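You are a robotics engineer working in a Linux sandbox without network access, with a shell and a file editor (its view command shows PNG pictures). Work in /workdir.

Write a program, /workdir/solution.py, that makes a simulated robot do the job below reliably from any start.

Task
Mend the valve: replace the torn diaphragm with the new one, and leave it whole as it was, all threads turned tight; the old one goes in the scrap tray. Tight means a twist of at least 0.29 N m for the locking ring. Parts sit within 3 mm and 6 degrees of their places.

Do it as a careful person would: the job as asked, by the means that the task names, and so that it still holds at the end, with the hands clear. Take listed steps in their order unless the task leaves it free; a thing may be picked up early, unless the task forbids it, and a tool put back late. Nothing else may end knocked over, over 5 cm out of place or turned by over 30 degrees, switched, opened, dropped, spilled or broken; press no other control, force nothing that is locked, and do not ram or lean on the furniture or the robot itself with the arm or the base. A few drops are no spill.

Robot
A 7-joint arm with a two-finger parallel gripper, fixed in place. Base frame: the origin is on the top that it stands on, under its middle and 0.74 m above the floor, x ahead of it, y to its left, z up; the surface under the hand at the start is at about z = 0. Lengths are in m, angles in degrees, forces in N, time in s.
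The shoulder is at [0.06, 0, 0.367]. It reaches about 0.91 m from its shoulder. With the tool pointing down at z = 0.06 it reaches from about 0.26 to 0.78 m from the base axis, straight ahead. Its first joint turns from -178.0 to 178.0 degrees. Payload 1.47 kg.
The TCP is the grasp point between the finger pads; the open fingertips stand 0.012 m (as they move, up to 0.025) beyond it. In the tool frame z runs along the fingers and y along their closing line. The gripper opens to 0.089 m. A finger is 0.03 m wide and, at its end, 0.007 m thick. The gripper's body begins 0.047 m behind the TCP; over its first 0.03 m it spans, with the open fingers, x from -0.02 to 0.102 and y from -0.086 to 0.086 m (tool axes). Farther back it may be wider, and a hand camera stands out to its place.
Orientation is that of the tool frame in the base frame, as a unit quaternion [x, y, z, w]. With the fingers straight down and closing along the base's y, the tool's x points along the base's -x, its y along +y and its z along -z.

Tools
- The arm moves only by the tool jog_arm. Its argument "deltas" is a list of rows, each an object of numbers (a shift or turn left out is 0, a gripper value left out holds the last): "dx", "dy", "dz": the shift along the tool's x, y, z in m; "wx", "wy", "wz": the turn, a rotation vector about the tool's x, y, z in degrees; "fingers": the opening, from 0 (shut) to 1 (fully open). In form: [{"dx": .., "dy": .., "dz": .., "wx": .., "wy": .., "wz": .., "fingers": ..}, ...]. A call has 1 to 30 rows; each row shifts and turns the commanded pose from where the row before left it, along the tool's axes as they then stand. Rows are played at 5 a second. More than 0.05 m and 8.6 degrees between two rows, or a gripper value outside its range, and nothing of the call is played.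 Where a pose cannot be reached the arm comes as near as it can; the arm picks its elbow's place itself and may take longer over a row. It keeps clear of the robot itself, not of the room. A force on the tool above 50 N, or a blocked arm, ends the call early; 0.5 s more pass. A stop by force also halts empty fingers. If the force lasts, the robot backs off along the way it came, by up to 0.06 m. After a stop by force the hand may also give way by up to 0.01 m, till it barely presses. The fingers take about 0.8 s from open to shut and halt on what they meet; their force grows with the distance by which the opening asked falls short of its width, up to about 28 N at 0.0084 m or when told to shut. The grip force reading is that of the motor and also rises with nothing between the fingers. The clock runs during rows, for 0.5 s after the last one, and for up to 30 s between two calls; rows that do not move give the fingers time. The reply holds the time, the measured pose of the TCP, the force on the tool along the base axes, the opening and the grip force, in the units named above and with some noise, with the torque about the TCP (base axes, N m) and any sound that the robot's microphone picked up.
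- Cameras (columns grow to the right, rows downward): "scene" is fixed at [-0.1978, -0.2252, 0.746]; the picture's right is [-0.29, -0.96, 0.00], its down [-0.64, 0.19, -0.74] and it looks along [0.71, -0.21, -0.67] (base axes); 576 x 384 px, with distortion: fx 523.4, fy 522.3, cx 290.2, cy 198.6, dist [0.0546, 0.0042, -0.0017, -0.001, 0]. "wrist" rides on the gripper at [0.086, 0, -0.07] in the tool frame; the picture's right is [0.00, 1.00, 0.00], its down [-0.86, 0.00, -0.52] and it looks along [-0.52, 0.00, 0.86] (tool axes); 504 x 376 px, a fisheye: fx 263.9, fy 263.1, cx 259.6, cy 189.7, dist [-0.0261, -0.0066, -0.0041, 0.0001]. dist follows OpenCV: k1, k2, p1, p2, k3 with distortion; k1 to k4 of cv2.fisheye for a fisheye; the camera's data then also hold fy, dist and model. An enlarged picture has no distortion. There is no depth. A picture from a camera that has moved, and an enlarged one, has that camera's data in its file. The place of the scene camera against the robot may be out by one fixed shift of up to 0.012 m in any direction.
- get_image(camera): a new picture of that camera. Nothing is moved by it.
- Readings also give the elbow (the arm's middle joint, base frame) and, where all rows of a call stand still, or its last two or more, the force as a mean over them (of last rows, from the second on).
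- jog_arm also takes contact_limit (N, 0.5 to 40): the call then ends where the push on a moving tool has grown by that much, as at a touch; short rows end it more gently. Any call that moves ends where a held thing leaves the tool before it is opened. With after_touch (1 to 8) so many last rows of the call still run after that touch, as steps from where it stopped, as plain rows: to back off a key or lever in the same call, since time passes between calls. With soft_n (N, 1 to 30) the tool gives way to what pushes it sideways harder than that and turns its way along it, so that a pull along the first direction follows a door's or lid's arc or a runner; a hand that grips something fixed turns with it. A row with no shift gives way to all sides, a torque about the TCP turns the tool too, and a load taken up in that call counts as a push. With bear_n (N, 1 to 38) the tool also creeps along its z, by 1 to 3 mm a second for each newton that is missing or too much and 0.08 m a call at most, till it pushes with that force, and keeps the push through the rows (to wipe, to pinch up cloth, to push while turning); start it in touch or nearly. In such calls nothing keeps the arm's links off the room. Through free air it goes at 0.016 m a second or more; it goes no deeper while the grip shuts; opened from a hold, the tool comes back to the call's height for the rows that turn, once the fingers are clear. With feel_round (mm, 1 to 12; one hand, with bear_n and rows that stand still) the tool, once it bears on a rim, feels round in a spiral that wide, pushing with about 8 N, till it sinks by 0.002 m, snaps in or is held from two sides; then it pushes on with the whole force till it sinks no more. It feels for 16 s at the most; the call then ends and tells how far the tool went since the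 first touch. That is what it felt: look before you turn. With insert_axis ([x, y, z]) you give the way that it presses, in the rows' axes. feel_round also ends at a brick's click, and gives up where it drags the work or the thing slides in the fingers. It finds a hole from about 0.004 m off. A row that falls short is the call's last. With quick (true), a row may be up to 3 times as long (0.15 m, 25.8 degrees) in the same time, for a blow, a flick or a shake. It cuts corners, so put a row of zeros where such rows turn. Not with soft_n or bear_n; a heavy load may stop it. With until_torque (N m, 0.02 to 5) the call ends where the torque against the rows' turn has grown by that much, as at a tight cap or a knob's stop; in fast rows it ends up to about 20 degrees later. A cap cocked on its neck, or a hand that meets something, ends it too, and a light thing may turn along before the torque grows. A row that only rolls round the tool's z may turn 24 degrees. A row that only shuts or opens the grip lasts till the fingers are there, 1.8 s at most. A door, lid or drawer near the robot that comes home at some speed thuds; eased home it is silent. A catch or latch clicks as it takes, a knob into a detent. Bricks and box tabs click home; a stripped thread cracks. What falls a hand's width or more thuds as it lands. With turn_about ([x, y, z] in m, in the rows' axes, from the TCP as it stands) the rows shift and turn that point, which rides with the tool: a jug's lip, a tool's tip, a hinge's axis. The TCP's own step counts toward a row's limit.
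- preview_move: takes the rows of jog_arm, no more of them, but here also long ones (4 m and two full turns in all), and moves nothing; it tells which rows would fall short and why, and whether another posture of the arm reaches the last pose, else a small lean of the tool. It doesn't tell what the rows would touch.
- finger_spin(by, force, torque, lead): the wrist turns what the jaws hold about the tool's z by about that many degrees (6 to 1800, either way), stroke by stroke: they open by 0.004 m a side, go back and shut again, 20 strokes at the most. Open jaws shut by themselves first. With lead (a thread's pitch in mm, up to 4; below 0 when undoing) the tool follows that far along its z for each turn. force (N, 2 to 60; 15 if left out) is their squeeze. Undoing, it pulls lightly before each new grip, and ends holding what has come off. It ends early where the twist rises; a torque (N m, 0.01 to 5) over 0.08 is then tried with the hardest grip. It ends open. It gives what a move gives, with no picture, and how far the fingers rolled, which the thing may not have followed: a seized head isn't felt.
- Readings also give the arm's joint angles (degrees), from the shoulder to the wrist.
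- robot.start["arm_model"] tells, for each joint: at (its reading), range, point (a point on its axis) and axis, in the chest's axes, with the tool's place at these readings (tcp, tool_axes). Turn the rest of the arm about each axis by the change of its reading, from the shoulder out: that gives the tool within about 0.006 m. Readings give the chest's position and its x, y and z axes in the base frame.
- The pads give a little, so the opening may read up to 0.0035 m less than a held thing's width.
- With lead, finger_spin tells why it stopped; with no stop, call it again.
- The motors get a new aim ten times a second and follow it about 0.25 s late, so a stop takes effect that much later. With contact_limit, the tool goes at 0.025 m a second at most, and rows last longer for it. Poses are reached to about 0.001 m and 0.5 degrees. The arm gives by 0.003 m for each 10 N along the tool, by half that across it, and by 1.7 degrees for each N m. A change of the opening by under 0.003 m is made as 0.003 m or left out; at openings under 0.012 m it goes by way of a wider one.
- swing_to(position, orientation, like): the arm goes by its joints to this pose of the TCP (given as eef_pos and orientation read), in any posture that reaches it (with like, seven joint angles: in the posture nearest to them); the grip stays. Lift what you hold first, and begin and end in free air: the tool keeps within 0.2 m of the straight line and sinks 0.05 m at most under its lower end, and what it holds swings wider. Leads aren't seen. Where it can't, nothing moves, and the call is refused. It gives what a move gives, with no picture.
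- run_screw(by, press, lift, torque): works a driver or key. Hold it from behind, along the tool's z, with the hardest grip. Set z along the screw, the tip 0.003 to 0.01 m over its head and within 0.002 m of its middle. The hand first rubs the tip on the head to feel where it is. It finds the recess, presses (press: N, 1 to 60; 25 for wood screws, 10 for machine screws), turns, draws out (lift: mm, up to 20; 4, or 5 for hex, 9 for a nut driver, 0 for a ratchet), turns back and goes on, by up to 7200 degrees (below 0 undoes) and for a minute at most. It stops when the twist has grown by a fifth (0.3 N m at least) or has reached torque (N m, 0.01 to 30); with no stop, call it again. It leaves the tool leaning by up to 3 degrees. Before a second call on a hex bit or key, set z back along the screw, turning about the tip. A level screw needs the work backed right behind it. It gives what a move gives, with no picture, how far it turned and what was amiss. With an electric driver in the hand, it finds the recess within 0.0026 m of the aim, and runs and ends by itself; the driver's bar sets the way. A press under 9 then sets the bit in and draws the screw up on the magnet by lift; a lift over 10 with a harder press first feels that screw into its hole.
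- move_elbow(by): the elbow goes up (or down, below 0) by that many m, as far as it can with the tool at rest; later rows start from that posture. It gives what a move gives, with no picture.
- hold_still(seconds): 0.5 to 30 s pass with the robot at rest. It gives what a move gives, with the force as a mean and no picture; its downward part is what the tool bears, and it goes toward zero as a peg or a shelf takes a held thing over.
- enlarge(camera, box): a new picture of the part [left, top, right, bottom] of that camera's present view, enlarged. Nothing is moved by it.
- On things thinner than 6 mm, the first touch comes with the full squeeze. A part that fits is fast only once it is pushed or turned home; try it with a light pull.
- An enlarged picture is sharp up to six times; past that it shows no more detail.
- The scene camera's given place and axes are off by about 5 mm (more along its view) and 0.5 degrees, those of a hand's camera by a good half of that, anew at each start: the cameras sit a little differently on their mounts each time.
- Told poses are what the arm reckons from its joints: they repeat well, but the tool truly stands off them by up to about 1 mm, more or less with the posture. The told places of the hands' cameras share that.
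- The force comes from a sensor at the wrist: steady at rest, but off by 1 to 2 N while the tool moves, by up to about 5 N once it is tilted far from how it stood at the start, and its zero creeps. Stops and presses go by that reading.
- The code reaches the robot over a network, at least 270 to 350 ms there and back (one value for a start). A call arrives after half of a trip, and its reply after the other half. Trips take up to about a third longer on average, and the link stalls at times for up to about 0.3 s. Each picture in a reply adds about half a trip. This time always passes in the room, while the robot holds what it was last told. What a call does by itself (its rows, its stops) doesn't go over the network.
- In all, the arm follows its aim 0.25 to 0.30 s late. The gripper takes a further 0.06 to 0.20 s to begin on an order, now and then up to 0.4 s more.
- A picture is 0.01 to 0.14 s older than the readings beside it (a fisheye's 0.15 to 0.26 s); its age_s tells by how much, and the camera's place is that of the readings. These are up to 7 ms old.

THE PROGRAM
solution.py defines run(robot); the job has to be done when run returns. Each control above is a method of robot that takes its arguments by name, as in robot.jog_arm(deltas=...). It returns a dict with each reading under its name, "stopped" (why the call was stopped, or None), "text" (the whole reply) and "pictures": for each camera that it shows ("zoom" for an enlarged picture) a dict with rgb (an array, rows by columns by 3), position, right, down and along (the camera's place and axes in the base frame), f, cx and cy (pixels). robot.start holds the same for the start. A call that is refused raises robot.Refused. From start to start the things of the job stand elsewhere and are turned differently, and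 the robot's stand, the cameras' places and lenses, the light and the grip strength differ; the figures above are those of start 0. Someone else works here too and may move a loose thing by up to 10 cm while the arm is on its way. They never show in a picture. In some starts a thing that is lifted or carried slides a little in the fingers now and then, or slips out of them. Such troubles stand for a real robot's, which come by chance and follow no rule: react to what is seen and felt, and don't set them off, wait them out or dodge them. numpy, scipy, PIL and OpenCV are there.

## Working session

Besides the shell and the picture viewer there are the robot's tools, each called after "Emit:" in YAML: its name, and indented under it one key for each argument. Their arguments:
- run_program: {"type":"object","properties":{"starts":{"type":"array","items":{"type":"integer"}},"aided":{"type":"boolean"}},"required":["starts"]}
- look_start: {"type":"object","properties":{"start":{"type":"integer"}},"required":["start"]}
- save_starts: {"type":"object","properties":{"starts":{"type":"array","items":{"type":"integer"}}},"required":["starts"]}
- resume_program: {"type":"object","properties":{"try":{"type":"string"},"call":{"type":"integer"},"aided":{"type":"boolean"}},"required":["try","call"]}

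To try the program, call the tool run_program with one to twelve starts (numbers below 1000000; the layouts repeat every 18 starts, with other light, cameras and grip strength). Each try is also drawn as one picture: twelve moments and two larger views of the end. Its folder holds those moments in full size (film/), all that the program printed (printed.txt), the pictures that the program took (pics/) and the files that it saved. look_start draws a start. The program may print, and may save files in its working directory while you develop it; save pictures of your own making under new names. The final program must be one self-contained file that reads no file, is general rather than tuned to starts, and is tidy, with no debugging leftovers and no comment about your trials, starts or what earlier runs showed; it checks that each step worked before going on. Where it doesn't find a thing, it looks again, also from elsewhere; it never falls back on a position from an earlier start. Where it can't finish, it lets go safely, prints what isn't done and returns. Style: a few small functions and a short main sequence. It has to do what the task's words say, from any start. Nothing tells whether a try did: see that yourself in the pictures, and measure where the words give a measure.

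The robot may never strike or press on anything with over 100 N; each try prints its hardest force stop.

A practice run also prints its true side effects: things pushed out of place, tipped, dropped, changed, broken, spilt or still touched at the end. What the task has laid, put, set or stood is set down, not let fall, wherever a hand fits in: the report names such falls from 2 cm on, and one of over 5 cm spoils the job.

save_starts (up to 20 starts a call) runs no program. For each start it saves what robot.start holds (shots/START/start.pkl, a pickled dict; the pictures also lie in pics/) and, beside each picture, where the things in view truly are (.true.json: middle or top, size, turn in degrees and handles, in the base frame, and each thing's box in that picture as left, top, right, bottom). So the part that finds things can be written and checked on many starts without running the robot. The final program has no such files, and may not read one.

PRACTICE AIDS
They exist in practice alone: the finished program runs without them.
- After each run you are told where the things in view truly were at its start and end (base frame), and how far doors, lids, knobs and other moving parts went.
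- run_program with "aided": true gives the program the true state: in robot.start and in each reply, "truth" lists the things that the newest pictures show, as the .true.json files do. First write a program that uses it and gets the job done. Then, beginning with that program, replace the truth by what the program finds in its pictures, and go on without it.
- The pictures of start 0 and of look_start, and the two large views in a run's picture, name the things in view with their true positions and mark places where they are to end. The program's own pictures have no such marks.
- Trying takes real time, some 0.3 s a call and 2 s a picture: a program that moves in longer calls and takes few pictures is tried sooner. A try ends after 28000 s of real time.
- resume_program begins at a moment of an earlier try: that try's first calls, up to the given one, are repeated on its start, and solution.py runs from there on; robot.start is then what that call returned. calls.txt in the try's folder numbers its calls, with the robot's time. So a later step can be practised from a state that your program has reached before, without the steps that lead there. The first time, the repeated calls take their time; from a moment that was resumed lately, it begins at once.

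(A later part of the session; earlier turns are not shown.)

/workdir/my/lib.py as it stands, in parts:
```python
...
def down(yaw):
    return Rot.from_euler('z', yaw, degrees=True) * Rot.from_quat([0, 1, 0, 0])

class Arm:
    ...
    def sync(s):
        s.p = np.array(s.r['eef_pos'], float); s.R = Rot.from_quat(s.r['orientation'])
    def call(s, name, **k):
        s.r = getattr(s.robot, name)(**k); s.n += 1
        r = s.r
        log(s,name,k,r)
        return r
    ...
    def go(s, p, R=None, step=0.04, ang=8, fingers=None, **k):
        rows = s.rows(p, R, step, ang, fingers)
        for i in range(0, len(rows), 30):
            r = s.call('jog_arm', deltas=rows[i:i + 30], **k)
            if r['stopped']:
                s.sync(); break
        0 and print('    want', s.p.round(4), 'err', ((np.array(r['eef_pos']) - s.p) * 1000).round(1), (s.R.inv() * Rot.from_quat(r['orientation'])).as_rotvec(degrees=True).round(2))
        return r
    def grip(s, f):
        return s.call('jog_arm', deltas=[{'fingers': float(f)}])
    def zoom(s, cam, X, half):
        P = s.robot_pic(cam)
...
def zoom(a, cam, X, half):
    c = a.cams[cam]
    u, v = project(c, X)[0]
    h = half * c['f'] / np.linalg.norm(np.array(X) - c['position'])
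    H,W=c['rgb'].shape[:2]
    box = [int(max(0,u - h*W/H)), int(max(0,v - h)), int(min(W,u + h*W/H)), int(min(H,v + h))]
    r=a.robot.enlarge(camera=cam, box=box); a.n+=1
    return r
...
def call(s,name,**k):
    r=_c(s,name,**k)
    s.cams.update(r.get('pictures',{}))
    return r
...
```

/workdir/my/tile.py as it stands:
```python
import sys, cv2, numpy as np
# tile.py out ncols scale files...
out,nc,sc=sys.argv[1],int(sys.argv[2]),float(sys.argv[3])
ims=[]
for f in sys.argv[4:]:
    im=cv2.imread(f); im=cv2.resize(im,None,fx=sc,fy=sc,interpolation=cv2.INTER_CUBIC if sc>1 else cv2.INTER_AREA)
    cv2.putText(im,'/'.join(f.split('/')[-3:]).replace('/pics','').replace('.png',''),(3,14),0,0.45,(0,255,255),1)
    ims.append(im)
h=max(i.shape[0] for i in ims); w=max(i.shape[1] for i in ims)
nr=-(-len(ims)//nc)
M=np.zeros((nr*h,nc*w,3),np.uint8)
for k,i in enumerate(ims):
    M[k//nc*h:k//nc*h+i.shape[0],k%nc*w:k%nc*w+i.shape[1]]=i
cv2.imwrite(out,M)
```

```bash
cd /workdir; cat runs/006*/printed.txt | cut -c1-220;  python3 my/tile.py my/t.png 6 0.6 $(ls runs/006_start13/pics/*zoom.png | tail -18)
```

```text
#1 get_image camera=scene
      T new diaphragm [0.416, -0.19, 0.011] -90.0 0 [0.0, 0.022]
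      T support plate [0.304, -0.233, 0.077] -45.0 0 [0.07, 0.084]
      T valve spring [0.304, -0.233, 0.08] -45.0 0 [0.073, 0.087]
      T valve bonnet [0.364, -0.453, 0.021] -44.0 0 [0.0, 0.041]
      T locking ring [0.264, -0.393, 0.012] -43.0 0 [0.0, 0.024]
      T torn diaphragm [0.304, -0.233, 0.077] -45.0 0 [0.066, 0.088]
      T valve scrap [0.516, -0.375, 0.004] -45.0 None None
      T leaflet [0.554, -0.095, 0.133] -39.0 0 [0.0, 0.265]
      T scrap tray [0.516, -0.375, 0.012] -45.0 0 [0.0, 0.024]
#2 jog_arm  t195.2 p[ 304.7 -232.5  120.6] yaw44.8 tilt[0.2 0.4] F[-0.2, 0.0, 0.2] M[0.0, -0.02, 0.0] w37.7 g0.0 
#3 jog_arm contact_limit=4 t196.9 p[ 305.6 -232.9  100.8] yaw44.8 tilt[0.2 0.4] F[-0.1, 0.0, 0.5] M[-0.01, -0.01, 0.01] w37.7 g0.2 
#4 jog_arm  t198.4 p[ 305.4 -232.9  100.8] yaw44.7 tilt[0.2 0.4] F[-0.06, -0.07, 0.39] M[0.04, -0.03, 0.01] w24.8 g19.1 
      T valve spring [0.304, -0.234, 0.08] -45.0 0 [0.073, 0.087]
#5 jog_arm  t201.3 p[ 304.6 -233.1  150.4] yaw44.7 tilt[0.2 0.4] F[-0.2, -0.1, -0.2] M[0.01, -0.02, 0.0] w24.8 g18.5 
      T valve spring [0.304, -0.234, 0.129] -45.0 0 [0.122, 0.136]
#6 get_image camera=wrist
      T valve spring [0.304, -0.234, 0.13] -45.0 0 [0.123, 0.137]
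#9 jog_arm  t205.4 p[ 205.2 -332.5  149.5] yaw44.8 tilt[0.2 0.4] F[-0.2, 0.1, -0.1] M[-0.03, -0.03, 0.0] w24.8 g17.7 
      T valve spring [0.204, -0.333, 0.128] -45.0 0 [0.121, 0.135]
#10 jog_arm  t206.9 p[ 205.1 -332.    32.4] yaw44.7 tilt[0.2 0.3] F[-0.3, 0.4, -0.2] M[-0.06, -0.04, 0.01] w24.8 g18.5 
      T valve spring [0.204, -0.333, 0.011] -45.0 0 [0.004, 0.018]
#11 jog_arm contact_limit=2 t209.1 p[ 205.1 -332.3   27.8] yaw44.7 tilt[0.2 0.4] F[-0.2, -0.2, 0.4] M[0.01, -0.02, 0.0] w24.8 g18.3 stopped in row 7: the force on the tool changed by as much as was asked; the commanded p
      T valve spring [0.204, -0.333, 0.007] -45.0 0 [0.0, 0.014]
#12 jog_arm  t211.4 p[ 205.  -332.3   27.7] yaw44.7 tilt[0.2 0.4] F[-0.09, -0.14, 0.3] M[-0.02, -0.01, 0.01] w37.4 g0.0 
#13 jog_arm  t212.9 p[ 203.1 -332.7   90.2] yaw45.2 tilt[ 0.3 -0.1] F[0.1, -0.2, 0.3] M[0.04, 0.02, 0.01] w37.4 g0.0 
#14 get_image camera=wrist
#17 jog_arm  t216.1 p[ 203.6 -332.5  149.9] yaw45.3 tilt[ 0.3 -0.1] F[-0.2, 0.1, 0.3] M[-0.01, -0.02, 0.0] w37.4 g0.1 
#18 jog_arm  t217.9 p[ 303.3 -231.8  140.5] yaw45.2 tilt[ 0.1 -0.2] F[-0.2, -0.1, -0.1] M[0.01, -0.03, 0.01] w37.4 g0.0 
#19 get_image camera=wrist
#22 jog_arm  t221.2 p[ 303.4 -232.2  120.4] yaw45.2 tilt[ 0.2 -0.2] F[-0.1, -0.2, 0.0] M[0.02, -0.01, 0.01] w31.8 g0.0 
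#23 jog_arm contact_limit=4 t222.9 p[ 303.3 -232.   100.6] yaw45.1 tilt[ 0.1 -0.1] F[0.1, 0.2, 0.0] M[-0.03, 0.02, 0.0] w31.8 g0.1 
#24 jog_arm  t224.6 p[ 303.3 -232.   100.4] yaw45.1 tilt[ 0.1 -0.1] F[-0.04, 0.19, 0.09] M[-0.03, 0.01, 0.01] w18.1 g27.6 
      T support plate [0.303, -0.232, 0.077] -45.0 0 [0.07, 0.084]
      T torn diaphragm [0.303, -0.233, 0.077] -45.0 0 [0.066, 0.088]
#25 jog_arm  t227.5 p[ 303.4 -231.6  149.8] yaw45.1 tilt[ 0.1 -0.1] F[0.0, 0.1, -0.1] M[-0.02, 0.0, 0.0] w18.1 g27.5 
      T support plate [0.303, -0.232, 0.127] -45.0 0 [0.12, 0.134]
#26 get_image camera=wrist
      T support plate [0.303, -0.232, 0.127] -45.0 0 [0.119, 0.134]
#29 jog_arm  t230.6 p[ 303.7 -332.   149.1] yaw45.1 tilt[ 0.  -0.1] F[-0.4, 0.1, 0.0] M[-0.02, -0.04, 0.0] w18.1 g27.3 
      T support plate [0.304, -0.332, 0.126] -45.0 0 [0.119, 0.133]
#30 jog_arm  t232.1 p[ 303.3 -332.9   36.2] yaw45.2 tilt[ 0.1 -0.2] F[-0.2, -0.1, -0.2] M[0.01, -0.02, 0.01] w18.1 g27.8 
      T support plate [0.303, -0.333, 0.013] -45.0 0 [0.006, 0.02]
#31 jog_arm contact_limit=2 t234.6 p[ 303.6 -332.7   30.4] yaw45.1 tilt[ 0.2 -0.2] F[0.1, 0.1, 0.7] M[-0.03, 0.01, 0.0] w18.1 g28.1 stopped in row 8: the force on the tool changed by as much as was asked; the commanded p
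      T support plate [0.303, -0.333, 0.007] -45.0 0 [0.0, 0.014]
#32 jog_arm  t236.0 p[ 303.6 -332.7   30.4] yaw45.1 tilt[ 0.2 -0.2] F[-0.06, 0.15, 0.37] M[-0.04, 0.0, 0.01] w31.8 g0.0 
#33 jog_arm  t237.6 p[ 303.5 -332.3   89.6] yaw45.1 tilt[-0.5  0. ] F[-0.1, 0.0, -0.2] M[-0.01, -0.01, 0.01] w31.8 g0.0 
#34 get_image camera=wrist
#37 jog_arm  t240.3 p[ 304.7 -332.6  150.3] yaw45.1 tilt[-0.4 -0. ] F[0.1, -0.3, 0.1] M[0.04, 0.03, 0.0] w31.8 g0.1 
#38 jog_arm  t241.8 p[ 303.9 -231.8  140.2] yaw45.1 tilt[-0.4 -0.2] F[-0.2, 0.1, -0.1] M[-0.01, -0.03, 0.0] w31.8 g0.0 
#39 get_image camera=wrist
#42 jog_arm  t244.4 p[ 304.3 -233.   119.7] yaw45.2 tilt[-0.4 -0. ] F[-0.1, -0.1, -0.1] M[0.02, -0.01, 0.01] w26.6 g0.1 
#43 jog_arm contact_limit=4 t246.1 p[ 303.6 -232.9  100.6] yaw45.2 tilt[-0.4 -0. ] F[-0.3, -0.1, 0.0] M[0.01, -0.03, 0.01] w26.6 g0.1 
#44 jog_arm  t247.6 p[ 303.5 -232.9  100.6] yaw45.2 tilt[-0.4 -0. ] F[-0.23, 0.05, 0.14] M[0.01, -0.02, 0.01] w10.0 g27.9 
      T torn diaphragm [0.304, -0.233, 0.077] -45.0 0 [0.066, 0.088]
#45 jog_arm  t250.7 p[ 304.3 -232.6  149.2] yaw45.2 tilt[-0.4  0.1] F[-0.2, -0.1, -0.4] M[0.01, -0.02, 0.0] w10.0 g27.5 
      T torn diaphragm [0.304, -0.233, 0.126] -45.0 0 [0.115, 0.137]
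#46 get_image camera=wrist
#49 jog_arm  t255.0 p[ 454.6 -532.9  149.1] yaw45.0 tilt[-0.5  0. ] F[-0.3, 0.6, -0.2] M[-0.08, -0.04, 0.0] w10.0 g27.9 
      T torn diaphragm [0.454, -0.533, 0.125] -45.0 0 [0.114, 0.136]
#50 jog_arm  t256.5 p[ 454.3 -533.5   40.6] yaw45.0 tilt[-0.4 -0. ] F[0.3, 0.1, -0.1] M[-0.01, 0.04, 0.02] w10.0 g27.7 
      T torn diaphragm [0.454, -0.534, 0.017] -45.0 0 [0.006, 0.028]
#51 jog_arm contact_limit=2 t258.8 p[ 454.2 -533.6   35. ] yaw45.0 tilt[-0.4  0.1] F[-0.2, -0.4, 0.3] M[0.03, -0.06, 0.0] w10.0 g27.0 stopped in row 7: the force on the tool changed by as much as was asked; the commanded
      T torn diaphragm [0.454, -0.533, 0.011] -45.0 0 [0.0, 0.022]
#52 jog_arm  t260.3 p[ 454.1 -533.5   34.9] yaw45.0 tilt[-0.4  0.1] F[-0.16, -0.09, -0.01] M[-0.02, 0.01, 0.01] w26.6 g0.1 
#53 jog_arm  t261.6 p[ 453.3 -531.9   89.1] yaw45.1 tilt[0.2 0.2] F[-0.1, 0.0, 0.0] M[0.01, -0.02, 0.0] w26.6 g0.0 
#54 get_image camera=wrist
#57 jog_arm  t264.4 p[ 453.3 -532.4  150.3] yaw45.1 tilt[0.2 0.1] F[-0.2, 0.2, -0.4] M[-0.02, -0.02, -0.01] w26.6 g0.1 
#58 jog_arm  t267.1 p[ 303.4 -231.8  139.3] yaw45.0 tilt[ 0.1 -0.1] F[0.1, 0.1, 0.1] M[0.0, 0.03, 0.0] w26.6 g0.0 
#59 get_image camera=wrist
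```

View /workdir/my/t.png

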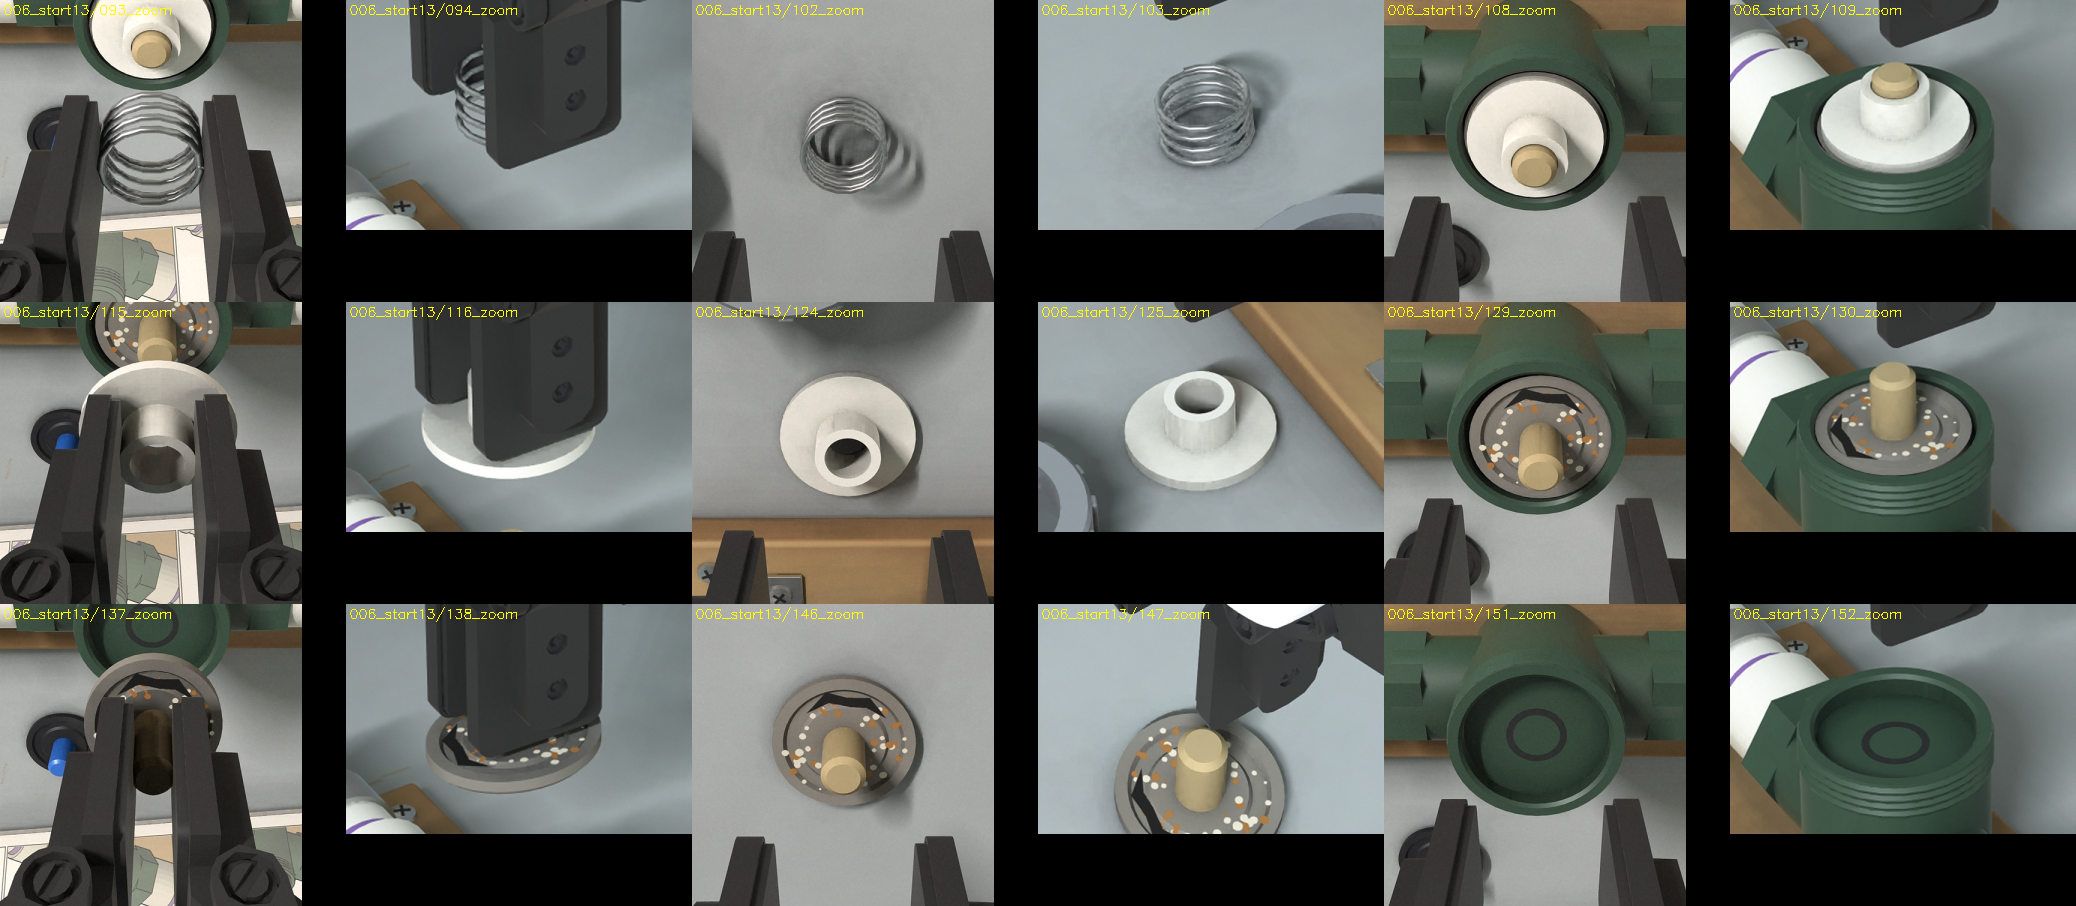

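```bash
cd /workdir; tail -3 runs/006*/calls.txt; cat > my/e1.py <<'E'
def see(a,X,h=0.03,scene=True):
    a.call('get_image',camera='wrist'); zoom(a,'wrist',X,h)
    if scene: zoom(a,'scene',X,h)
def fine(a,p,R,**k):
    a.r=a.last; a.sync(); r=a.go(p,R,**k); a.last=r; return r
def down_to(a,p,R,h=(0.012,0.008,0.005)):
    for dz in h: fine(a,np.array(p)+[0,0,dz],R)
def run(robot):
    a=Arm(robot)
    a.last=a.call('hold_still',seconds=0.5); a.sync()
    a.call('get_image',camera='scene')
    V=np.array([0.3038,-0.2331,0]); R=down(45)
    for name,Q,op,gr,zg,zv,ze in [('dia',[0.416,-0.190,0],0.3,0,0.034,0.100,0.006),('plate',[0.3034,-0.3329,0],0.36,0,0.0305,0.1005,0.018),('spring',[0.204,-0.333,0],0.42,0.022/0.089,0.0278,0.1008,0.015),('bonnet',[0.364,-0.453,0],0.5,0,0.046,0.118,0.016),('ring',[0.264,-0.393,0],0.85,0,0.0235,0.091,0.036)]:
        Q=np.array(Q)
        a.go(Q+[0,0,0.15],R,fingers=op)
        a.last=a.go(Q+[0,0,zg+0.04],R)
        down_to(a,Q+[0,0,zg],R,(0.03,0.025))
        fine(a,Q+[0,0,zg],R,step=0.005,contact_limit=4)
        a.grip(gr)
        a.go(Q+[0,0,0.16],R,step=0.02)
        a.last=a.go(V+[0,0,0.16],R)
        down_to(a,V+[0,0,zv+ze],R)
        fine(a,V+[0,0,zv-0.003],R,step=0.002,contact_limit=3)
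        if name=='ring': break
        a.grip(op)
        a.go(V+[0,0,0.15],R,step=0.01)
    see(a,V+[0,0,0.075],0.04)
E
cat my/lib.py my/e1.py > solution.py
```

```text
124 267.5 s get_image
125 267.9 s enlarge
126 268.6 s enlarge
```

Emit:
resume_program:
  try: "006_start13"
  call: 123
  aided: true

```text
start 13: the program ran to its end; ended at 384 s after 73 calls; force stops 0; side effects: valve ring is still touched; picture: runs/007_start13/film.png
truly, at the start (base frame, m): new diaphragm middle [0.416, -0.19, 0.011], turned -90.0 degrees; valve bonnet middle [0.304, -0.233, 0.093], turned -45.0 degrees; locking ring middle [0.304, -0.233, 0.074], turned -45.0 degrees; valve scrap top [0.516, -0.375, 0.004], turned -45.0 degrees
truly, at the end (base frame, m): valve bonnet middle [0.304, -0.233, 0.093], turned -44.0 degrees; locking ring middle [0.304, -0.233, 0.082], turned -45.0 degrees; torn diaphragm middle [0.454, -0.533, 0.011], turned -45.0 degrees; valve scrap top [0.516, -0.375, 0.004], turned -45.0 degrees; scrap tray middle [0.516, -0.375, 0.012], turned -45.0 degrees; leaflet middle [0.554, -0.095, 0.133], turned -39.0 degrees
08] -38.0 0 [0.073, 0.087]
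      T valve bonnet [0.304, -0.233, 0.093] -44.0 0 [0.072, 0.113]
#57 jog_arm  t358.5 p[ 303.9 -232.6  117.8] yaw44.9 tilt[-0.   0.1] F[-0.11, -0.07, 0.0] M[0.01, -0.01, 0.0] w44.8 g0.1 
      T valve bonnet [0.303, -0.233, 0.093] -45.0 0 [0.072, 0.113]
#58 jog_arm  t360.2 p[ 303.8 -234.   150.6] yaw44.9 tilt[0.1 0. ] F[0.1, -0.1, 0.0] M[0.01, 0.02, 0.0] w44.8 g0.1 
#59 jog_arm  t362.1 p[ 264.6 -393.8  150.1] yaw45.0 tilt[0.1 0.1] F[0.1, 0.3, -0.2] M[-0.05, 0.02, 0.01] w75.5 g0.0 
#60 jog_arm  t363.6 p[ 264.2 -393.7   63.6] yaw44.9 tilt[-0.   0.1] F[-0.3, 0.0, 0.0] M[-0.01, -0.04, 0.0] w75.5 g0.1 
#61 jog_arm  t364.7 p[ 263.8 -392.9   54.4] yaw44.9 tilt[0. 0.] F[0.1, 0.0, -0.5] M[0.01, 0.02, 0.0] w75.5 g0.1 
#62 jog_arm  t365.8 p[ 264.5 -393.    47.8] yaw44.9 tilt[-0.   0.1] F[-0.1, -0.3, 0.1] M[0.04, -0.01, 0.01] w75.5 g0.0 
#63 jog_arm contact_limit=4 t367.7 p[ 263.9 -393.6   23.7] yaw45.4 tilt[ 0.  -0.4] F[0.1, 0.1, -0.1] M[-0.02, 0.02, 0.0] w75.5 g0.0 
#64 jog_arm  t369.9 p[ 263.8 -393.4   23.9] yaw45.4 tilt[ 0.  -0.4] F[-0.06, -0.04, 0.26] M[0.01, -0.02, 0.0] w59.6 g27.9 
#65 jog_arm  t372.2 p[ 263.4 -392.6  160. ] yaw45.4 tilt[ 0.  -0.4] F[0.1, -0.1, -0.1] M[0.02, 0.02, 0.0] w59.6 g27.8 
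      T locking ring [0.264, -0.393, 0.148] -43.0 0 [0.136, 0.16]
#66 jog_arm  t374.2 p[ 301.9 -232.3  159.1] yaw45.3 tilt[ 0.1 -0.5] F[0.1, 0.3, -0.2] M[-0.04, 0.01, 0.0] w59.6 g27.8 
      T locking ring [0.302, -0.232, 0.147] -43.0 0 [0.135, 0.159]
#67 jog_arm  t375.3 p[ 304.3 -233.5  139.6] yaw44.9 tilt[-0.   0.1] F[0.1, -0.1, -0.6] M[0.03, 0.02, 0.0] w59.6 g27.7 
      T locking ring [0.305, -0.233, 0.128] -44.0 0 [0.116, 0.14]
#68 jog_arm  t376.4 p[ 304.2 -232.2  134.8] yaw44.9 tilt[-0.   0.1] F[0.0, -0.3, -0.1] M[0.04, 0.01, 0.0] w59.6 g27.7 
      T locking ring [0.305, -0.232, 0.123] -44.0 1 [0.111, 0.136]
#69 jog_arm  t377.5 p[ 302.9 -233.9  131.7] yaw45.0 tilt[-0.2  0.2] F[-0.4, 0.1, -0.3] M[-0.03, -0.04, -0.01] w59.6 g27.8 
      T locking ring [0.304, -0.234, 0.12] -43.0 1 [0.108, 0.133]
#70 jog_arm contact_limit=3 t382.6 p[ 304.4 -233.    93.1] yaw45.2 tilt[-0.1 -0.4] F[-2.1, 0.2, -0.6] M[-0.06, -0.01, -0.01] w59.6 g27.5 stopped in row 21: the force on the tool changed by as much as was asked; the commanded pose now lies on the row's line, as far along as the tool got
      T valve bonnet [0.304, -0.233, 0.093] -44.0 0 [0.072, 0.113]
      T locking ring [0.304, -0.233, 0.082] -45.0 0 [0.07, 0.094]
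#71 get_image camera=wrist
```

```bash
cd /workdir; cat runs/007*/printed.txt | cut -c1-150 | sed 's/jog_arm//; s/contact_limit/cl/'
```

```text
#1 hold_still seconds=0.5 t268.5 p[ 303.5 -231.8  139.4] yaw45.0 tilt[0.2 0.1] F[-0.01, -0.05, 0.17] M[0.0, -0.02, 0.0] w26.6 g0.0 
      T new diaphragm [0.416, -0.19, 0.011] -90.0 0 [0.0, 0.022]
      T support plate [0.303, -0.333, 0.007] -45.0 0 [0.0, 0.014]
      T valve spring [0.204, -0.333, 0.007] -45.0 0 [0.0, 0.014]
      T valve bonnet [0.364, -0.453, 0.021] -44.0 0 [0.0, 0.041]
      T locking ring [0.264, -0.393, 0.012] -43.0 0 [0.0, 0.024]
      T torn diaphragm [0.454, -0.533, 0.011] -45.0 0 [0.0, 0.022]
      T valve scrap [0.516, -0.375, 0.004] -45.0 None None
      T leaflet [0.554, -0.095, 0.133] -39.0 0 [0.0, 0.265]
      T scrap tray [0.516, -0.375, 0.012] -45.0 0 [0.0, 0.024]
#2 get_image camera=scene
#3   t270.7 p[ 416.1 -190.3  149.4] yaw44.9 tilt[-0.1 -0. ] F[-0.3, 0.2, -0.2] M[-0.03, -0.04, 0.01] w26.6 g0.2 
#4   t272.1 p[ 415.8 -189.9   73.6] yaw45.0 tilt[0. 0.] F[-0.2, 0.0, -0.1] M[0.0, -0.02, 0.01] w26.6 g0.1 
#5   t273.2 p[ 416.3 -189.9   63.7] yaw45.0 tilt[ 0.  -0.1] F[-0.1, -0.1, 0.1] M[0.01, -0.01, 0.0] w26.6 g0.0 
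#6   t274.4 p[ 415.6 -190.2   59.4] yaw45.0 tilt[ 0.  -0.1] F[0.2, 0.1, 0.1] M[-0.01, 0.03, 0.01] w26.6 g0.2 
#7  cl=4 t276.5 p[ 416.2 -190.1   34.7] yaw45.0 tilt[ 0.  -0.1] F[0.0, 0.2, 0.1] M[-0.04, 0.0, 0.01] w26.6 g0.0 
#8   t278.0 p[ 416.  -189.8   34.6] yaw45.0 tilt[ 0.  -0.1] F[-0.07, 0.23, -0.01] M[-0.05, 0.0, 0.01] w10.0 g27.8 
      T new diaphragm [0.415, -0.19, 0.011] -90.0 0 [0.0, 0.022]
#9   t280.3 p[ 416.4 -190.   160.8] yaw45.0 tilt[ 0.  -0.1] F[0.1, 0.2, -0.2] M[-0.03, 0.02, -0.01] w10.0 g28.1 
      T new diaphragm [0.416, -0.191, 0.137] -90.0 0 [0.126, 0.148]
#10   t282.1 p[ 304.1 -233.3  160.9] yaw44.9 tilt[-0.1 -0. ] F[0.1, -0.1, -0.1] M[0.02, 0.0, -0.01] w10.0 g27.8 
      T new diaphragm [0.304, -0.234, 0.138] -90.0 0 [0.127, 0.149]
#11   t283.4 p[ 304.  -232.9  117.4] yaw44.9 tilt[0.1 0.1] F[-0.3, 0.0, -0.5] M[0.0, -0.02, 0.0] w10.0 g27.9 
      T new diaphragm [0.304, -0.233, 0.094] -90.0 0 [0.083, 0.105]
#12   t284.5 p[ 303.6 -233.   114.2] yaw45.0 tilt[0.  0.3] F[-0.2, -0.1, -0.1] M[0.01, -0.03, 0.0] w10.0 g27.9 
      T new diaphragm [0.303, -0.233, 0.091] -90.0 0 [0.08, 0.102]
#13   t285.6 p[ 303.7 -233.1  110.7] yaw45.0 tilt[ 0.3 -0.4] F[-0.1, -0.1, -0.2] M[0.01, -0.01, 0.0] w10.0 g28.3 
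      T new diaphragm [0.303, -0.234, 0.087] -90.0 0 [0.076, 0.098]
#14  cl=3 t287.9 p[ 303.9 -233.1  100.3] yaw45.0 tilt[-0.4  0.1] F[0.0, -0.1, -0.2] M[0.01, 0.0, 0.0] w10.0 g27.4 stopped in row 7: 
      T new diaphragm [0.303, -0.234, 0.077] -90.0 0 [0.066, 0.088]
#15   t289.3 p[ 303.8 -233.   100.3] yaw45.0 tilt[-0.4  0.1] F[0.05, -0.12, -0.02] M[-0.01, 0.03, 0.0] w26.6 g0.0 
#16   t291.3 p[ 303.7 -233.2  149.8] yaw45.0 tilt[0.1 0. ] F[0.3, -0.2, -0.2] M[0.04, 0.05, 0.0] w26.6 g0.1 
#17   t293.6 p[ 304.  -332.5  149.9] yaw45.0 tilt[0.1 0. ] F[-0.1, 0.0, -0.1] M[0.0, -0.01, -0.01] w31.8 g0.1 
#18   t295.0 p[ 303.8 -332.5   70.4] yaw45.0 tilt[0.1 0.1] F[0.2, -0.1, -0.5] M[-0.01, 0.03, 0.0] w31.8 g0.1 
#19   t296.9 p[ 303.1 -333.4   60.6] yaw45.0 tilt[0.1 0. ] F[0.1, -0.1, -0.2] M[0.01, 0.02, 0.0] w31.8 g0.0 
#20   t298.0 p[ 303.4 -333.2   55.4] yaw45.0 tilt[0.1 0. ] F[0.1, -0.1, -0.1] M[0.02, 0.01, 0.0] w31.8 g0.1 
#21  cl=4 t300.0 p[ 303.2 -333.2   30.6] yaw45.0 tilt[0.1 0. ] F[-0.1, 0.0, 0.0] M[0.0, -0.01, 0.01] w31.8 g0.2 
#22   t301.5 p[ 303.4 -333.2   30.6] yaw45.0 tilt[-0.4 -0. ] F[-0.25, -0.12, -0.05] M[-0.03, -0.01, 0.01] w18.1 g28.0 
#23   t303.8 p[ 303.5 -332.2  160.3] yaw45.0 tilt[-0.4 -0.2] F[0.0, -0.1, -0.2] M[0.02, 0.01, 0.0] w18.1 g27.7 
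      T support plate [0.304, -0.332, 0.137] -45.0 0 [0.13, 0.144]
#24   t305.3 p[ 304.2 -233.1  159.5] yaw45.0 tilt[-0.3 -0.2] F[0.0, -0.1, -0.4] M[0.03, 0.0, 0.0] w18.1 g27.8 
      T support plate [0.304, -0.233, 0.136] -45.0 0 [0.129, 0.143]
#25   t306.4 p[ 304.7 -233.1  131. ] yaw45.0 tilt[0.2 0.2] F[0.1, -0.1, -0.2] M[0.0, 0.01, 0.0] w18.1 g27.8 
      T support plate [0.305, -0.233, 0.108] -45.0 1 [0.101, 0.115]
#26   t307.7 p[ 303.1 -233.1  125.8] yaw44.9 tilt[ 0.  -0.1] F[0.0, 0.3, -0.4] M[-0.04, 0.01, 0.0] w18.1 g28.1 
      T support plate [0.303, -0.233, 0.103] -45.0 0 [0.096, 0.11]
#27   t308.9 p[ 304.3 -232.7  123.9] yaw45.0 tilt[-0.1 -0.1] F[-0.2, 0.0, -0.1] M[0.0, -0.03, 0.0] w18.1 g28.0 
      T support plate [0.304, -0.233, 0.101] -45.0 0 [0.094, 0.108]
#28  cl=3 t311.0 p[ 303.8 -233.3  115.8] yaw44.9 tilt[ 0.  -0.1] F[-0.1, -0.3, -0.4] M[0.04, 0.0, 0.01] w18.1 g27.7 stopped in row 6
      T support plate [0.304, -0.233, 0.093] -46.0 2 [0.085, 0.101]
#29   t312.5 p[ 303.8 -233.3  115.8] yaw44.9 tilt[-0.1 -0.1] F[-0.19, -0.08, -0.13] M[0.01, -0.02, 0.01] w31.8 g0.0 
      T support plate [0.303, -0.234, 0.077] -49.0 0 [0.07, 0.084]
#30   t314.3 p[ 304.2 -233.3  150. ] yaw44.9 tilt[ 0.  -0.1] F[-0.2, 0.0, -0.2] M[0.0, -0.02, 0.0] w31.8 g0.1 
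#31   t316.0 p[ 203.3 -333.   150. ] yaw44.9 tilt[ 0.  -0.1] F[0.0, -0.2, 0.0] M[0.01, 0.02, 0.0] w36.6 g0.1 
#32   t317.5 p[ 203.8 -332.2   67.9] yaw44.9 tilt[0. 0.] F[-0.3, 0.1, 0.1] M[-0.01, -0.03, -0.01] w36.6 g0.0 
#33   t318.6 p[ 203.2 -333.2   58.1] yaw45.0 tilt[-0.   0.1] F[0.0, -0.2, 0.1] M[0.02, 0.01, 0.0] w36.6 g0.1 
#34   t319.7 p[ 205.1 -333.6   52.8] yaw45.0 tilt[0. 0.] F[-0.1, 0.0, 0.2] M[-0.01, -0.01, 0.0] w36.6 g0.0 
#35  cl=4 t321.8 p[ 203.5 -333.3   27.9] yaw44.9 tilt[-0.   0.1] F[-0.1, 0.0, 0.0] M[-0.01, -0.01, -0.01] w36.6 g0.1 
#36   t323.4 p[ 203.5 -333.2   28. ] yaw44.9 tilt[-0.   0.1] F[-0.15, 0.16, 0.11] M[-0.04, 0.01, 0.0] w24.8 g18.0 
#37   t325.8 p[ 203.8 -332.5  160. ] yaw45.0 tilt[-0.   0.1] F[0.2, -0.3, -0.1] M[0.03, 0.04, 0.0] w24.8 g17.6 
      T valve spring [0.204, -0.332, 0.139] -45.0 0 [0.132, 0.146]
#38   t327.5 p[ 303.7 -232.6  159.7] yaw45.0 tilt[-0.   0.1] F[0.0, 0.4, 0.1] M[-0.05, 0.0, 0.0] w24.8 g18.5 
      T valve spring [0.304, -0.232, 0.139] -45.0 0 [0.132, 0.146]
#39   t328.8 p[ 304.  -233.6  128.1] yaw45.0 tilt[ 0.3 -0.1] F[-0.1, 0.0, 0.0] M[0.0, -0.01, 0.0] w24.8 g18.4 
      T valve spring [0.305, -0.234, 0.108] -45.0 0 [0.101, 0.115]
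#40   t330.0 p[ 303.4 -232.9  123.1] yaw44.9 tilt[-0.3 -0.1] F[0.0, 0.1, 0.3] M[0.0, 0.0, 0.0] w24.8 g18.4 
      T valve spring [0.304, -0.233, 0.103] -45.0 0 [0.096, 0.11]
#41   t331.1 p[ 303.6 -232.4  120.6] yaw44.9 tilt[0.1 0. ] F[-0.3, 0.1, 0.0] M[-0.01, -0.04, 0.0] w24.8 g18.6 
      T valve spring [0.304, -0.232, 0.1] -45.0 0 [0.093, 0.107]
#42  cl=3 t333.4 p[ 304.4 -233.4  111. ] yaw45.0 tilt[ 0.3 -0. ] F[-0.1, -0.2, 0.2] M[0.03, -0.01, 0.0] w24.8 g18.3 stopped in row 7
      T support plate [0.304, -0.234, 0.077] -49.0 0 [0.07, 0.084]
      T valve spring [0.305, -0.233, 0.091] -45.0 3 [0.084, 0.099]
#43   t335.0 p[ 304.4 -233.3  111. ] yaw45.0 tilt[ 0.3 -0. ] F[-0.08, -0.04, 0.18] M[-0.01, 0.0, 0.01] w37.4 g0.1 
      T support plate [0.303, -0.234, 0.077] -49.0 0 [0.07, 0.084]
      T valve spring [0.302, -0.234, 0.08] -38.0 0 [0.073, 0.087]
#44   t336.7 p[ 304.3 -232.9  150.8] yaw45.0 tilt[-0.2  0.2] F[0.1, 0.2, -0.2] M[-0.03, 0.02, 0.0] w37.4 g0.1 
#45   t338.9 p[ 363.9 -453.3  149.2] yaw45.0 tilt[-0.2  0.3] F[0.0, 0.2, -0.3] M[-0.04, 0.0, 0.0] w44.0 g0.0 
#46   t340.2 p[ 364.2 -452.6   85.8] yaw45.0 tilt[-0.2  0.3] F[-0.3, 0.4, 0.0] M[-0.05, -0.04, 0.0] w44.0 g0.1 
#47   t341.4 p[ 364.2 -452.7   76.2] yaw45.0 tilt[-0.2 -0.2] F[-0.2, 0.2, 0.1] M[-0.04, -0.02, 0.0] w44.0 g0.1 
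#48   t342.4 p[ 363.7 -453.2   70.5] yaw45.0 tilt[ 0.3 -0.1] F[-0.5, 0.0, 0.2] M[0.0, -0.06, 0.0] w44.0 g0.1 
#49  cl=4 t344.3 p[ 363.6 -452.9   46.4] yaw45.0 tilt[-0.2  0.3] F[-0.1, 0.3, -0.2] M[-0.06, -0.02, 0.01] w44.0 g0.1 
#50   t345.9 p[ 364.  -452.8   46.4] yaw45.0 tilt[-0.2  0.3] F[-0.08, 0.03, 0.0] M[-0.01, 0.0, 0.01] w25.9 g28.1 
#51   t348.0 p[ 364.5 -453.1  160.1] yaw45.0 tilt[-0.2  0.3] F[-0.2, 0.1, -0.8] M[-0.01, -0.02, 0.0] w25.9 g28.1 
      T valve bonnet [0.364, -0.453, 0.134] -44.0 0 [0.114, 0.155]
#52   t350.1 p[ 303.6 -233.5  160.7] yaw45.0 tilt[-0.3  0.2] F[0.1, 0.0, -0.9] M[0.0, 0.01, 0.0] w25.9 g27.8 
      T valve bonnet [0.303, -0.234, 0.135] -44.0 0 [0.115, 0.156]
#53   t351.2 p[ 305.1 -232.8  146.2] yaw45.0 tilt[ 0.3 -0.1] F[-0.3, 0.2, -0.5] M[-0.03, -0.03, 0.0] w25.9 g27.6 
      T valve bonnet [0.305, -0.233, 0.12] -44.0 1 [0.1, 0.141]
#54   t352.4 p[ 303.3 -233.4  142.4] yaw44.9 tilt[0. 0.] F[-0.1, 0.0, -0.6] M[0.02, -0.02, 0.0] w25.9 g28.1 
      T valve bonnet [0.303, -0.234, 0.117] -44.0 0 [0.096, 0.138]
#55   t353.5 p[ 304.  -233.2  139.1] yaw45.0 tilt[0. 0.] F[-0.2, 0.2, -0.7] M[-0.03, -0.02, -0.01] w25.9 g27.9 
      T valve bonnet [0.304, -0.234, 0.114] -44.0 0 [0.093, 0.134]
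#56  cl=3 t357.0 p[ 303.9 -232.6  117.8] yaw44.9 tilt[-0.   0.1] F[0.1, 0.3, 0.1] M[-0.02, 0.0, 0.0] w25.9 g28.2 stopped in row 13: 
      T valve spring [0.303, -0.234, 0.08] -38.0 0 [0.073, 0.087]
      T valve bonnet [0.304, -0.233, 0.093] -44.0 0 [0.072, 0.113]
#57   t358.5 p[ 303.9 -232.6  117.8] yaw44.9 tilt[-0.   0.1] F[-0.11, -0.07, 0.0] M[0.01, -0.01, 0.0] w44.8 g0.1 
      T valve bonnet [0.303, -0.233, 0.093] -45.0 0 [0.072, 0.113]
#58   t360.2 p[ 303.8 -234.   150.6] yaw44.9 tilt[0.1 0. ] F[0.1, -0.1, 0.0] M[0.01, 0.02, 0.0] w44.8 g0.1 
#59   t362.1 p[ 264.6 -393.8  150.1] yaw45.0 tilt[0.1 0.1] F[0.1, 0.3, -0.2] M[-0.05, 0.02, 0.01] w75.5 g0.0 
#60   t363.6 p[ 264.2 -393.7   63.6] yaw44.9 tilt[-0.   0.1] F[-0.3, 0.0, 0.0] M[-0.01, -0.04, 0.0] w75.5 g0.1 
#61   t364.7 p[ 263.8 -392.9   54.4] yaw44.9 tilt[0. 0.] F[0.1, 0.0, -0.5] M[0.01, 0.02, 0.0] w75.5 g0.1 
#62   t365.8 p[ 264.5 -393.    47.8] yaw44.9 tilt[-0.   0.1] F[-0.1, -0.3, 0.1] M[0.04, -0.01, 0.01] w75.5 g0.0 
#63  cl=4 t367.7 p[ 263.9 -393.6   23.7] yaw45.4 tilt[ 0.  -0.4] F[0.1, 0.1, -0.1] M[-0.02, 0.02, 0.0] w75.5 g0.0 
#64   t369.9 p[ 263.8 -393.4   23.9] yaw45.4 tilt[ 0.  -0.4] F[-0.06, -0.04, 0.26] M[0.01, -0.02, 0.0] w59.6 g27.9 
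#65   t372.2 p[ 263.4 -392.6  160. ] yaw45.4 tilt[ 0.  -0.4] F[0.1, -0.1, -0.1] M[0.02, 0.02, 0.0] w59.6 g27.8 
      T locking ring [0.264, -0.393, 0.148] -43.0 0 [0.136, 0.16]
#66   t374.2 p[ 301.9 -232.3  159.1] yaw45.3 tilt[ 0.1 -0.5] F[0.1, 0.3, -0.2] M[-0.04, 0.01, 0.0] w59.6 g27.8 
      T locking ring [0.302, -0.232, 0.147] -43.0 0 [0.135, 0.159]
#67   t375.3 p[ 304.3 -233.5  139.6] yaw44.9 tilt[-0.   0.1] F[0.1, -0.1, -0.6] M[0.03, 0.02, 0.0] w59.6 g27.7 
      T locking ring [0.305, -0.233, 0.128] -44.0 0 [0.116, 0.14]
#68   t376.4 p[ 304.2 -232.2  134.8] yaw44.9 tilt[-0.   0.1] F[0.0, -0.3, -0.1] M[0.04, 0.01, 0.0] w59.6 g27.7 
      T locking ring [0.305, -0.232, 0.123] -44.0 1 [0.111, 0.136]
#69   t377.5 p[ 302.9 -233.9  131.7] yaw45.0 tilt[-0.2  0.2] F[-0.4, 0.1, -0.3] M[-0.03, -0.04, -0.01] w59.6 g27.8 
      T locking ring [0.304, -0.234, 0.12] -43.0 1 [0.108, 0.133]
#70  cl=3 t382.6 p[ 304.4 -233.    93.1] yaw45.2 tilt[-0.1 -0.4] F[-2.1, 0.2, -0.6] M[-0.06, -0.01, -0.01] w59.6 g27.5 stopped in ro
      T valve bonnet [0.304, -0.233, 0.093] -44.0 0 [0.072, 0.113]
      T locking ring [0.304, -0.233, 0.082] -45.0 0 [0.07, 0.094]
#71 get_image camera=wrist
```

```bash
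cd /workdir; cat > my/e1.py <<'E'
def see(a,X,h=0.03,scene=True):
    a.call('get_image',camera='wrist'); zoom(a,'wrist',X,h)
    if scene: zoom(a,'scene',X,h)
def run(robot):
    a=Arm(robot)
    a.last=a.call('hold_still',seconds=0.5); a.sync()
    V=np.array([0.3038,-0.2331,0]); R=down(45)
    a.call('jog_arm',deltas=[{}]*5,bear_n=5,soft_n=1)
    a.call('jog_arm',deltas=[{'wz':-10}]*6,bear_n=5,soft_n=1)
    for i in range(8):
        a.call('jog_arm',deltas=[{'wz':10}]*4,bear_n=5,until_torque=0.3)
    for i in range(3):
        r=a.call('finger_spin',by=720,force=30,lead=2.5,torque=0.45)
        if r['stopped']: break
    a.sync()
    a.go(a.p+[0,0,0.06])
    a.go(a.p,down(45))
    for d in ['dx','dy','dz']:
        for i in range(6): a.call('jog_arm',deltas=[{d:0.0003}])
        for i in range(4): a.call('jog_arm',deltas=[{d:-0.0003}])
E
cat my/lib.py my/e1.py > solution.py
```

```text
(no output)
```

Emit:
resume_program:
  try: "007_start13"
  call: 193
  aided: true

```text
start 13: the program ran to its end; ended at 472 s after 44 calls; force stops 1, the hardest at 59 N; side effects: valve ring is still touched; picture: runs/008_start13/film.png
truly, at the start (base frame, m): new diaphragm middle [0.416, -0.19, 0.011], turned -90.0 degrees; valve bonnet middle [0.304, -0.233, 0.093], turned -45.0 degrees; locking ring middle [0.304, -0.233, 0.074], turned -45.0 degrees; valve scrap top [0.516, -0.375, 0.004], turned -45.0 degrees
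truly, at the end (base frame, m): valve bonnet middle [0.304, -0.233, 0.093], turned -44.0 degrees; locking ring middle [0.304, -0.233, 0.08], turned -45.0 degrees; torn diaphragm middle [0.454, -0.533, 0.011], turned -45.0 degrees; valve scrap top [0.516, -0.375, 0.004], turned -45.0 degrees; scrap tray middle [0.516, -0.375, 0.012], turned -45.0 degrees; leaflet middle [0.554, -0.095, 0.133], turned -39.0 degrees
-234.3   98.1] yaw45.2 tilt[ 0.3 -0.7] F[-0.4, -8.6, -0.1] M[-0.3, -0.14, 0.01] w59.6 g28.3 stops so far: 1, the hardest at 59 N
#30 jog_arm  t456.0 p[ 303.2 -234.3   98.1] yaw45.2 tilt[ 0.3 -0.7] F[-0.3, -8.7, -0.4] M[-0.28, -0.15, 0.01] w59.6 g27.8 stops so far: 1, the hardest at 59 N
#31 jog_arm  t457.1 p[ 303.2 -234.3   98.1] yaw45.2 tilt[ 0.2 -0.9] F[-0.4, -8.6, -0.5] M[-0.3, -0.16, 0.0] w59.6 g27.7 stops so far: 1, the hardest at 59 N
#32 jog_arm  t458.2 p[ 303.2 -234.3   98.1] yaw45.0 tilt[ 0.2 -0.9] F[-0.3, -8.5, -0.4] M[-0.32, -0.16, -0.03] w59.6 g27.9 stops so far: 1, the hardest at 59 N
#33 jog_arm  t459.3 p[ 303.2 -234.3   98.1] yaw45.0 tilt[ 0.3 -0.7] F[-1.3, -5.5, 0.7] M[-0.33, -0.16, -0.03] w59.6 g27.7 stops so far: 1, the hardest at 59 N
#34 jog_arm  t460.4 p[ 303.2 -234.3   98.1] yaw45.2 tilt[ 0.3 -0.7] F[-1.0, -5.7, 0.5] M[-0.31, -0.17, -0.01] w59.6 g27.9 stops so far: 1, the hardest at 59 N
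#35 jog_arm  t461.5 p[ 303.2 -234.3   98.1] yaw45.2 tilt[ 0.3 -0.7] F[-1.3, -5.7, 0.5] M[-0.32, -0.19, 0.01] w59.6 g28.0 stops so far: 1, the hardest at 59 N
#36 jog_arm  t462.6 p[ 303.2 -234.3   98.1] yaw45.2 tilt[ 0.3 -0.7] F[-0.8, -5.7, 0.7] M[-0.3, -0.11, 0.01] w59.6 g28.3 stops so far: 1, the hardest at 59 N
#37 jog_arm  t463.7 p[ 303.2 -234.3   98.1] yaw45.2 tilt[ 0.2 -0.7] F[-1.0, -5.6, 0.5] M[-0.3, -0.14, 0.01] w59.6 g27.9 stops so far: 1, the hardest at 59 N
#38 jog_arm  t464.8 p[ 303.2 -234.3   98.1] yaw45.2 tilt[ 0.2 -0.7] F[-1.2, -4.9, 3.1] M[-0.27, -0.12, 0.02] w59.6 g27.5 stops so far: 1, the hardest at 59 N
#39 jog_arm  t465.9 p[ 303.2 -234.3   98.1] yaw45.2 tilt[ 0.2 -0.7] F[-1.2, -5.1, 3.1] M[-0.22, -0.1, 0.01] w59.6 g27.2 stops so far: 1, the hardest at 59 N
#40 jog_arm  t467.0 p[ 303.2 -234.3   98.1] yaw45.2 tilt[ 0.2 -0.7] F[-1.3, -4.9, 3.2] M[-0.25, -0.11, 0.01] w59.6 g27.6 stops so far: 1, the hardest at 59 N
#41 jog_arm  t468.1 p[ 303.2 -234.3   98.1] yaw45.2 tilt[ 0.2 -0.7] F[-1.2, -4.8, 3.1] M[-0.24, -0.11, 0.02] w59.6 g27.8 stops so far: 1, the hardest at 59 N
#42 jog_arm  t469.2 p[ 303.2 -234.3   98.1] yaw45.2 tilt[ 0.2 -0.7] F[-1.5, -4.8, 3.1] M[-0.26, -0.14, 0.01] w59.6 g28.0 stops so far: 1, the hardest at 59 N
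#43 jog_arm  t470.3 p[ 303.2 -234.3   98.1] yaw45.2 tilt[ 0.2 -0.7] F[-1.2, -4.8, 3.2] M[-0.26, -0.11, 0.01] w59.6 g27.5 stops so far: 1, the hardest at 59 N
#44 jog_arm  t471.4 p[ 303.2 -234.3   98.1] yaw45.2 tilt[ 0.2 -0.7] F[-0.6, -5.7, 0.8] M[-0.26, -0.08, 0.01] w59.6 g27.9 stops so far: 1, the hardest at 59 N
```

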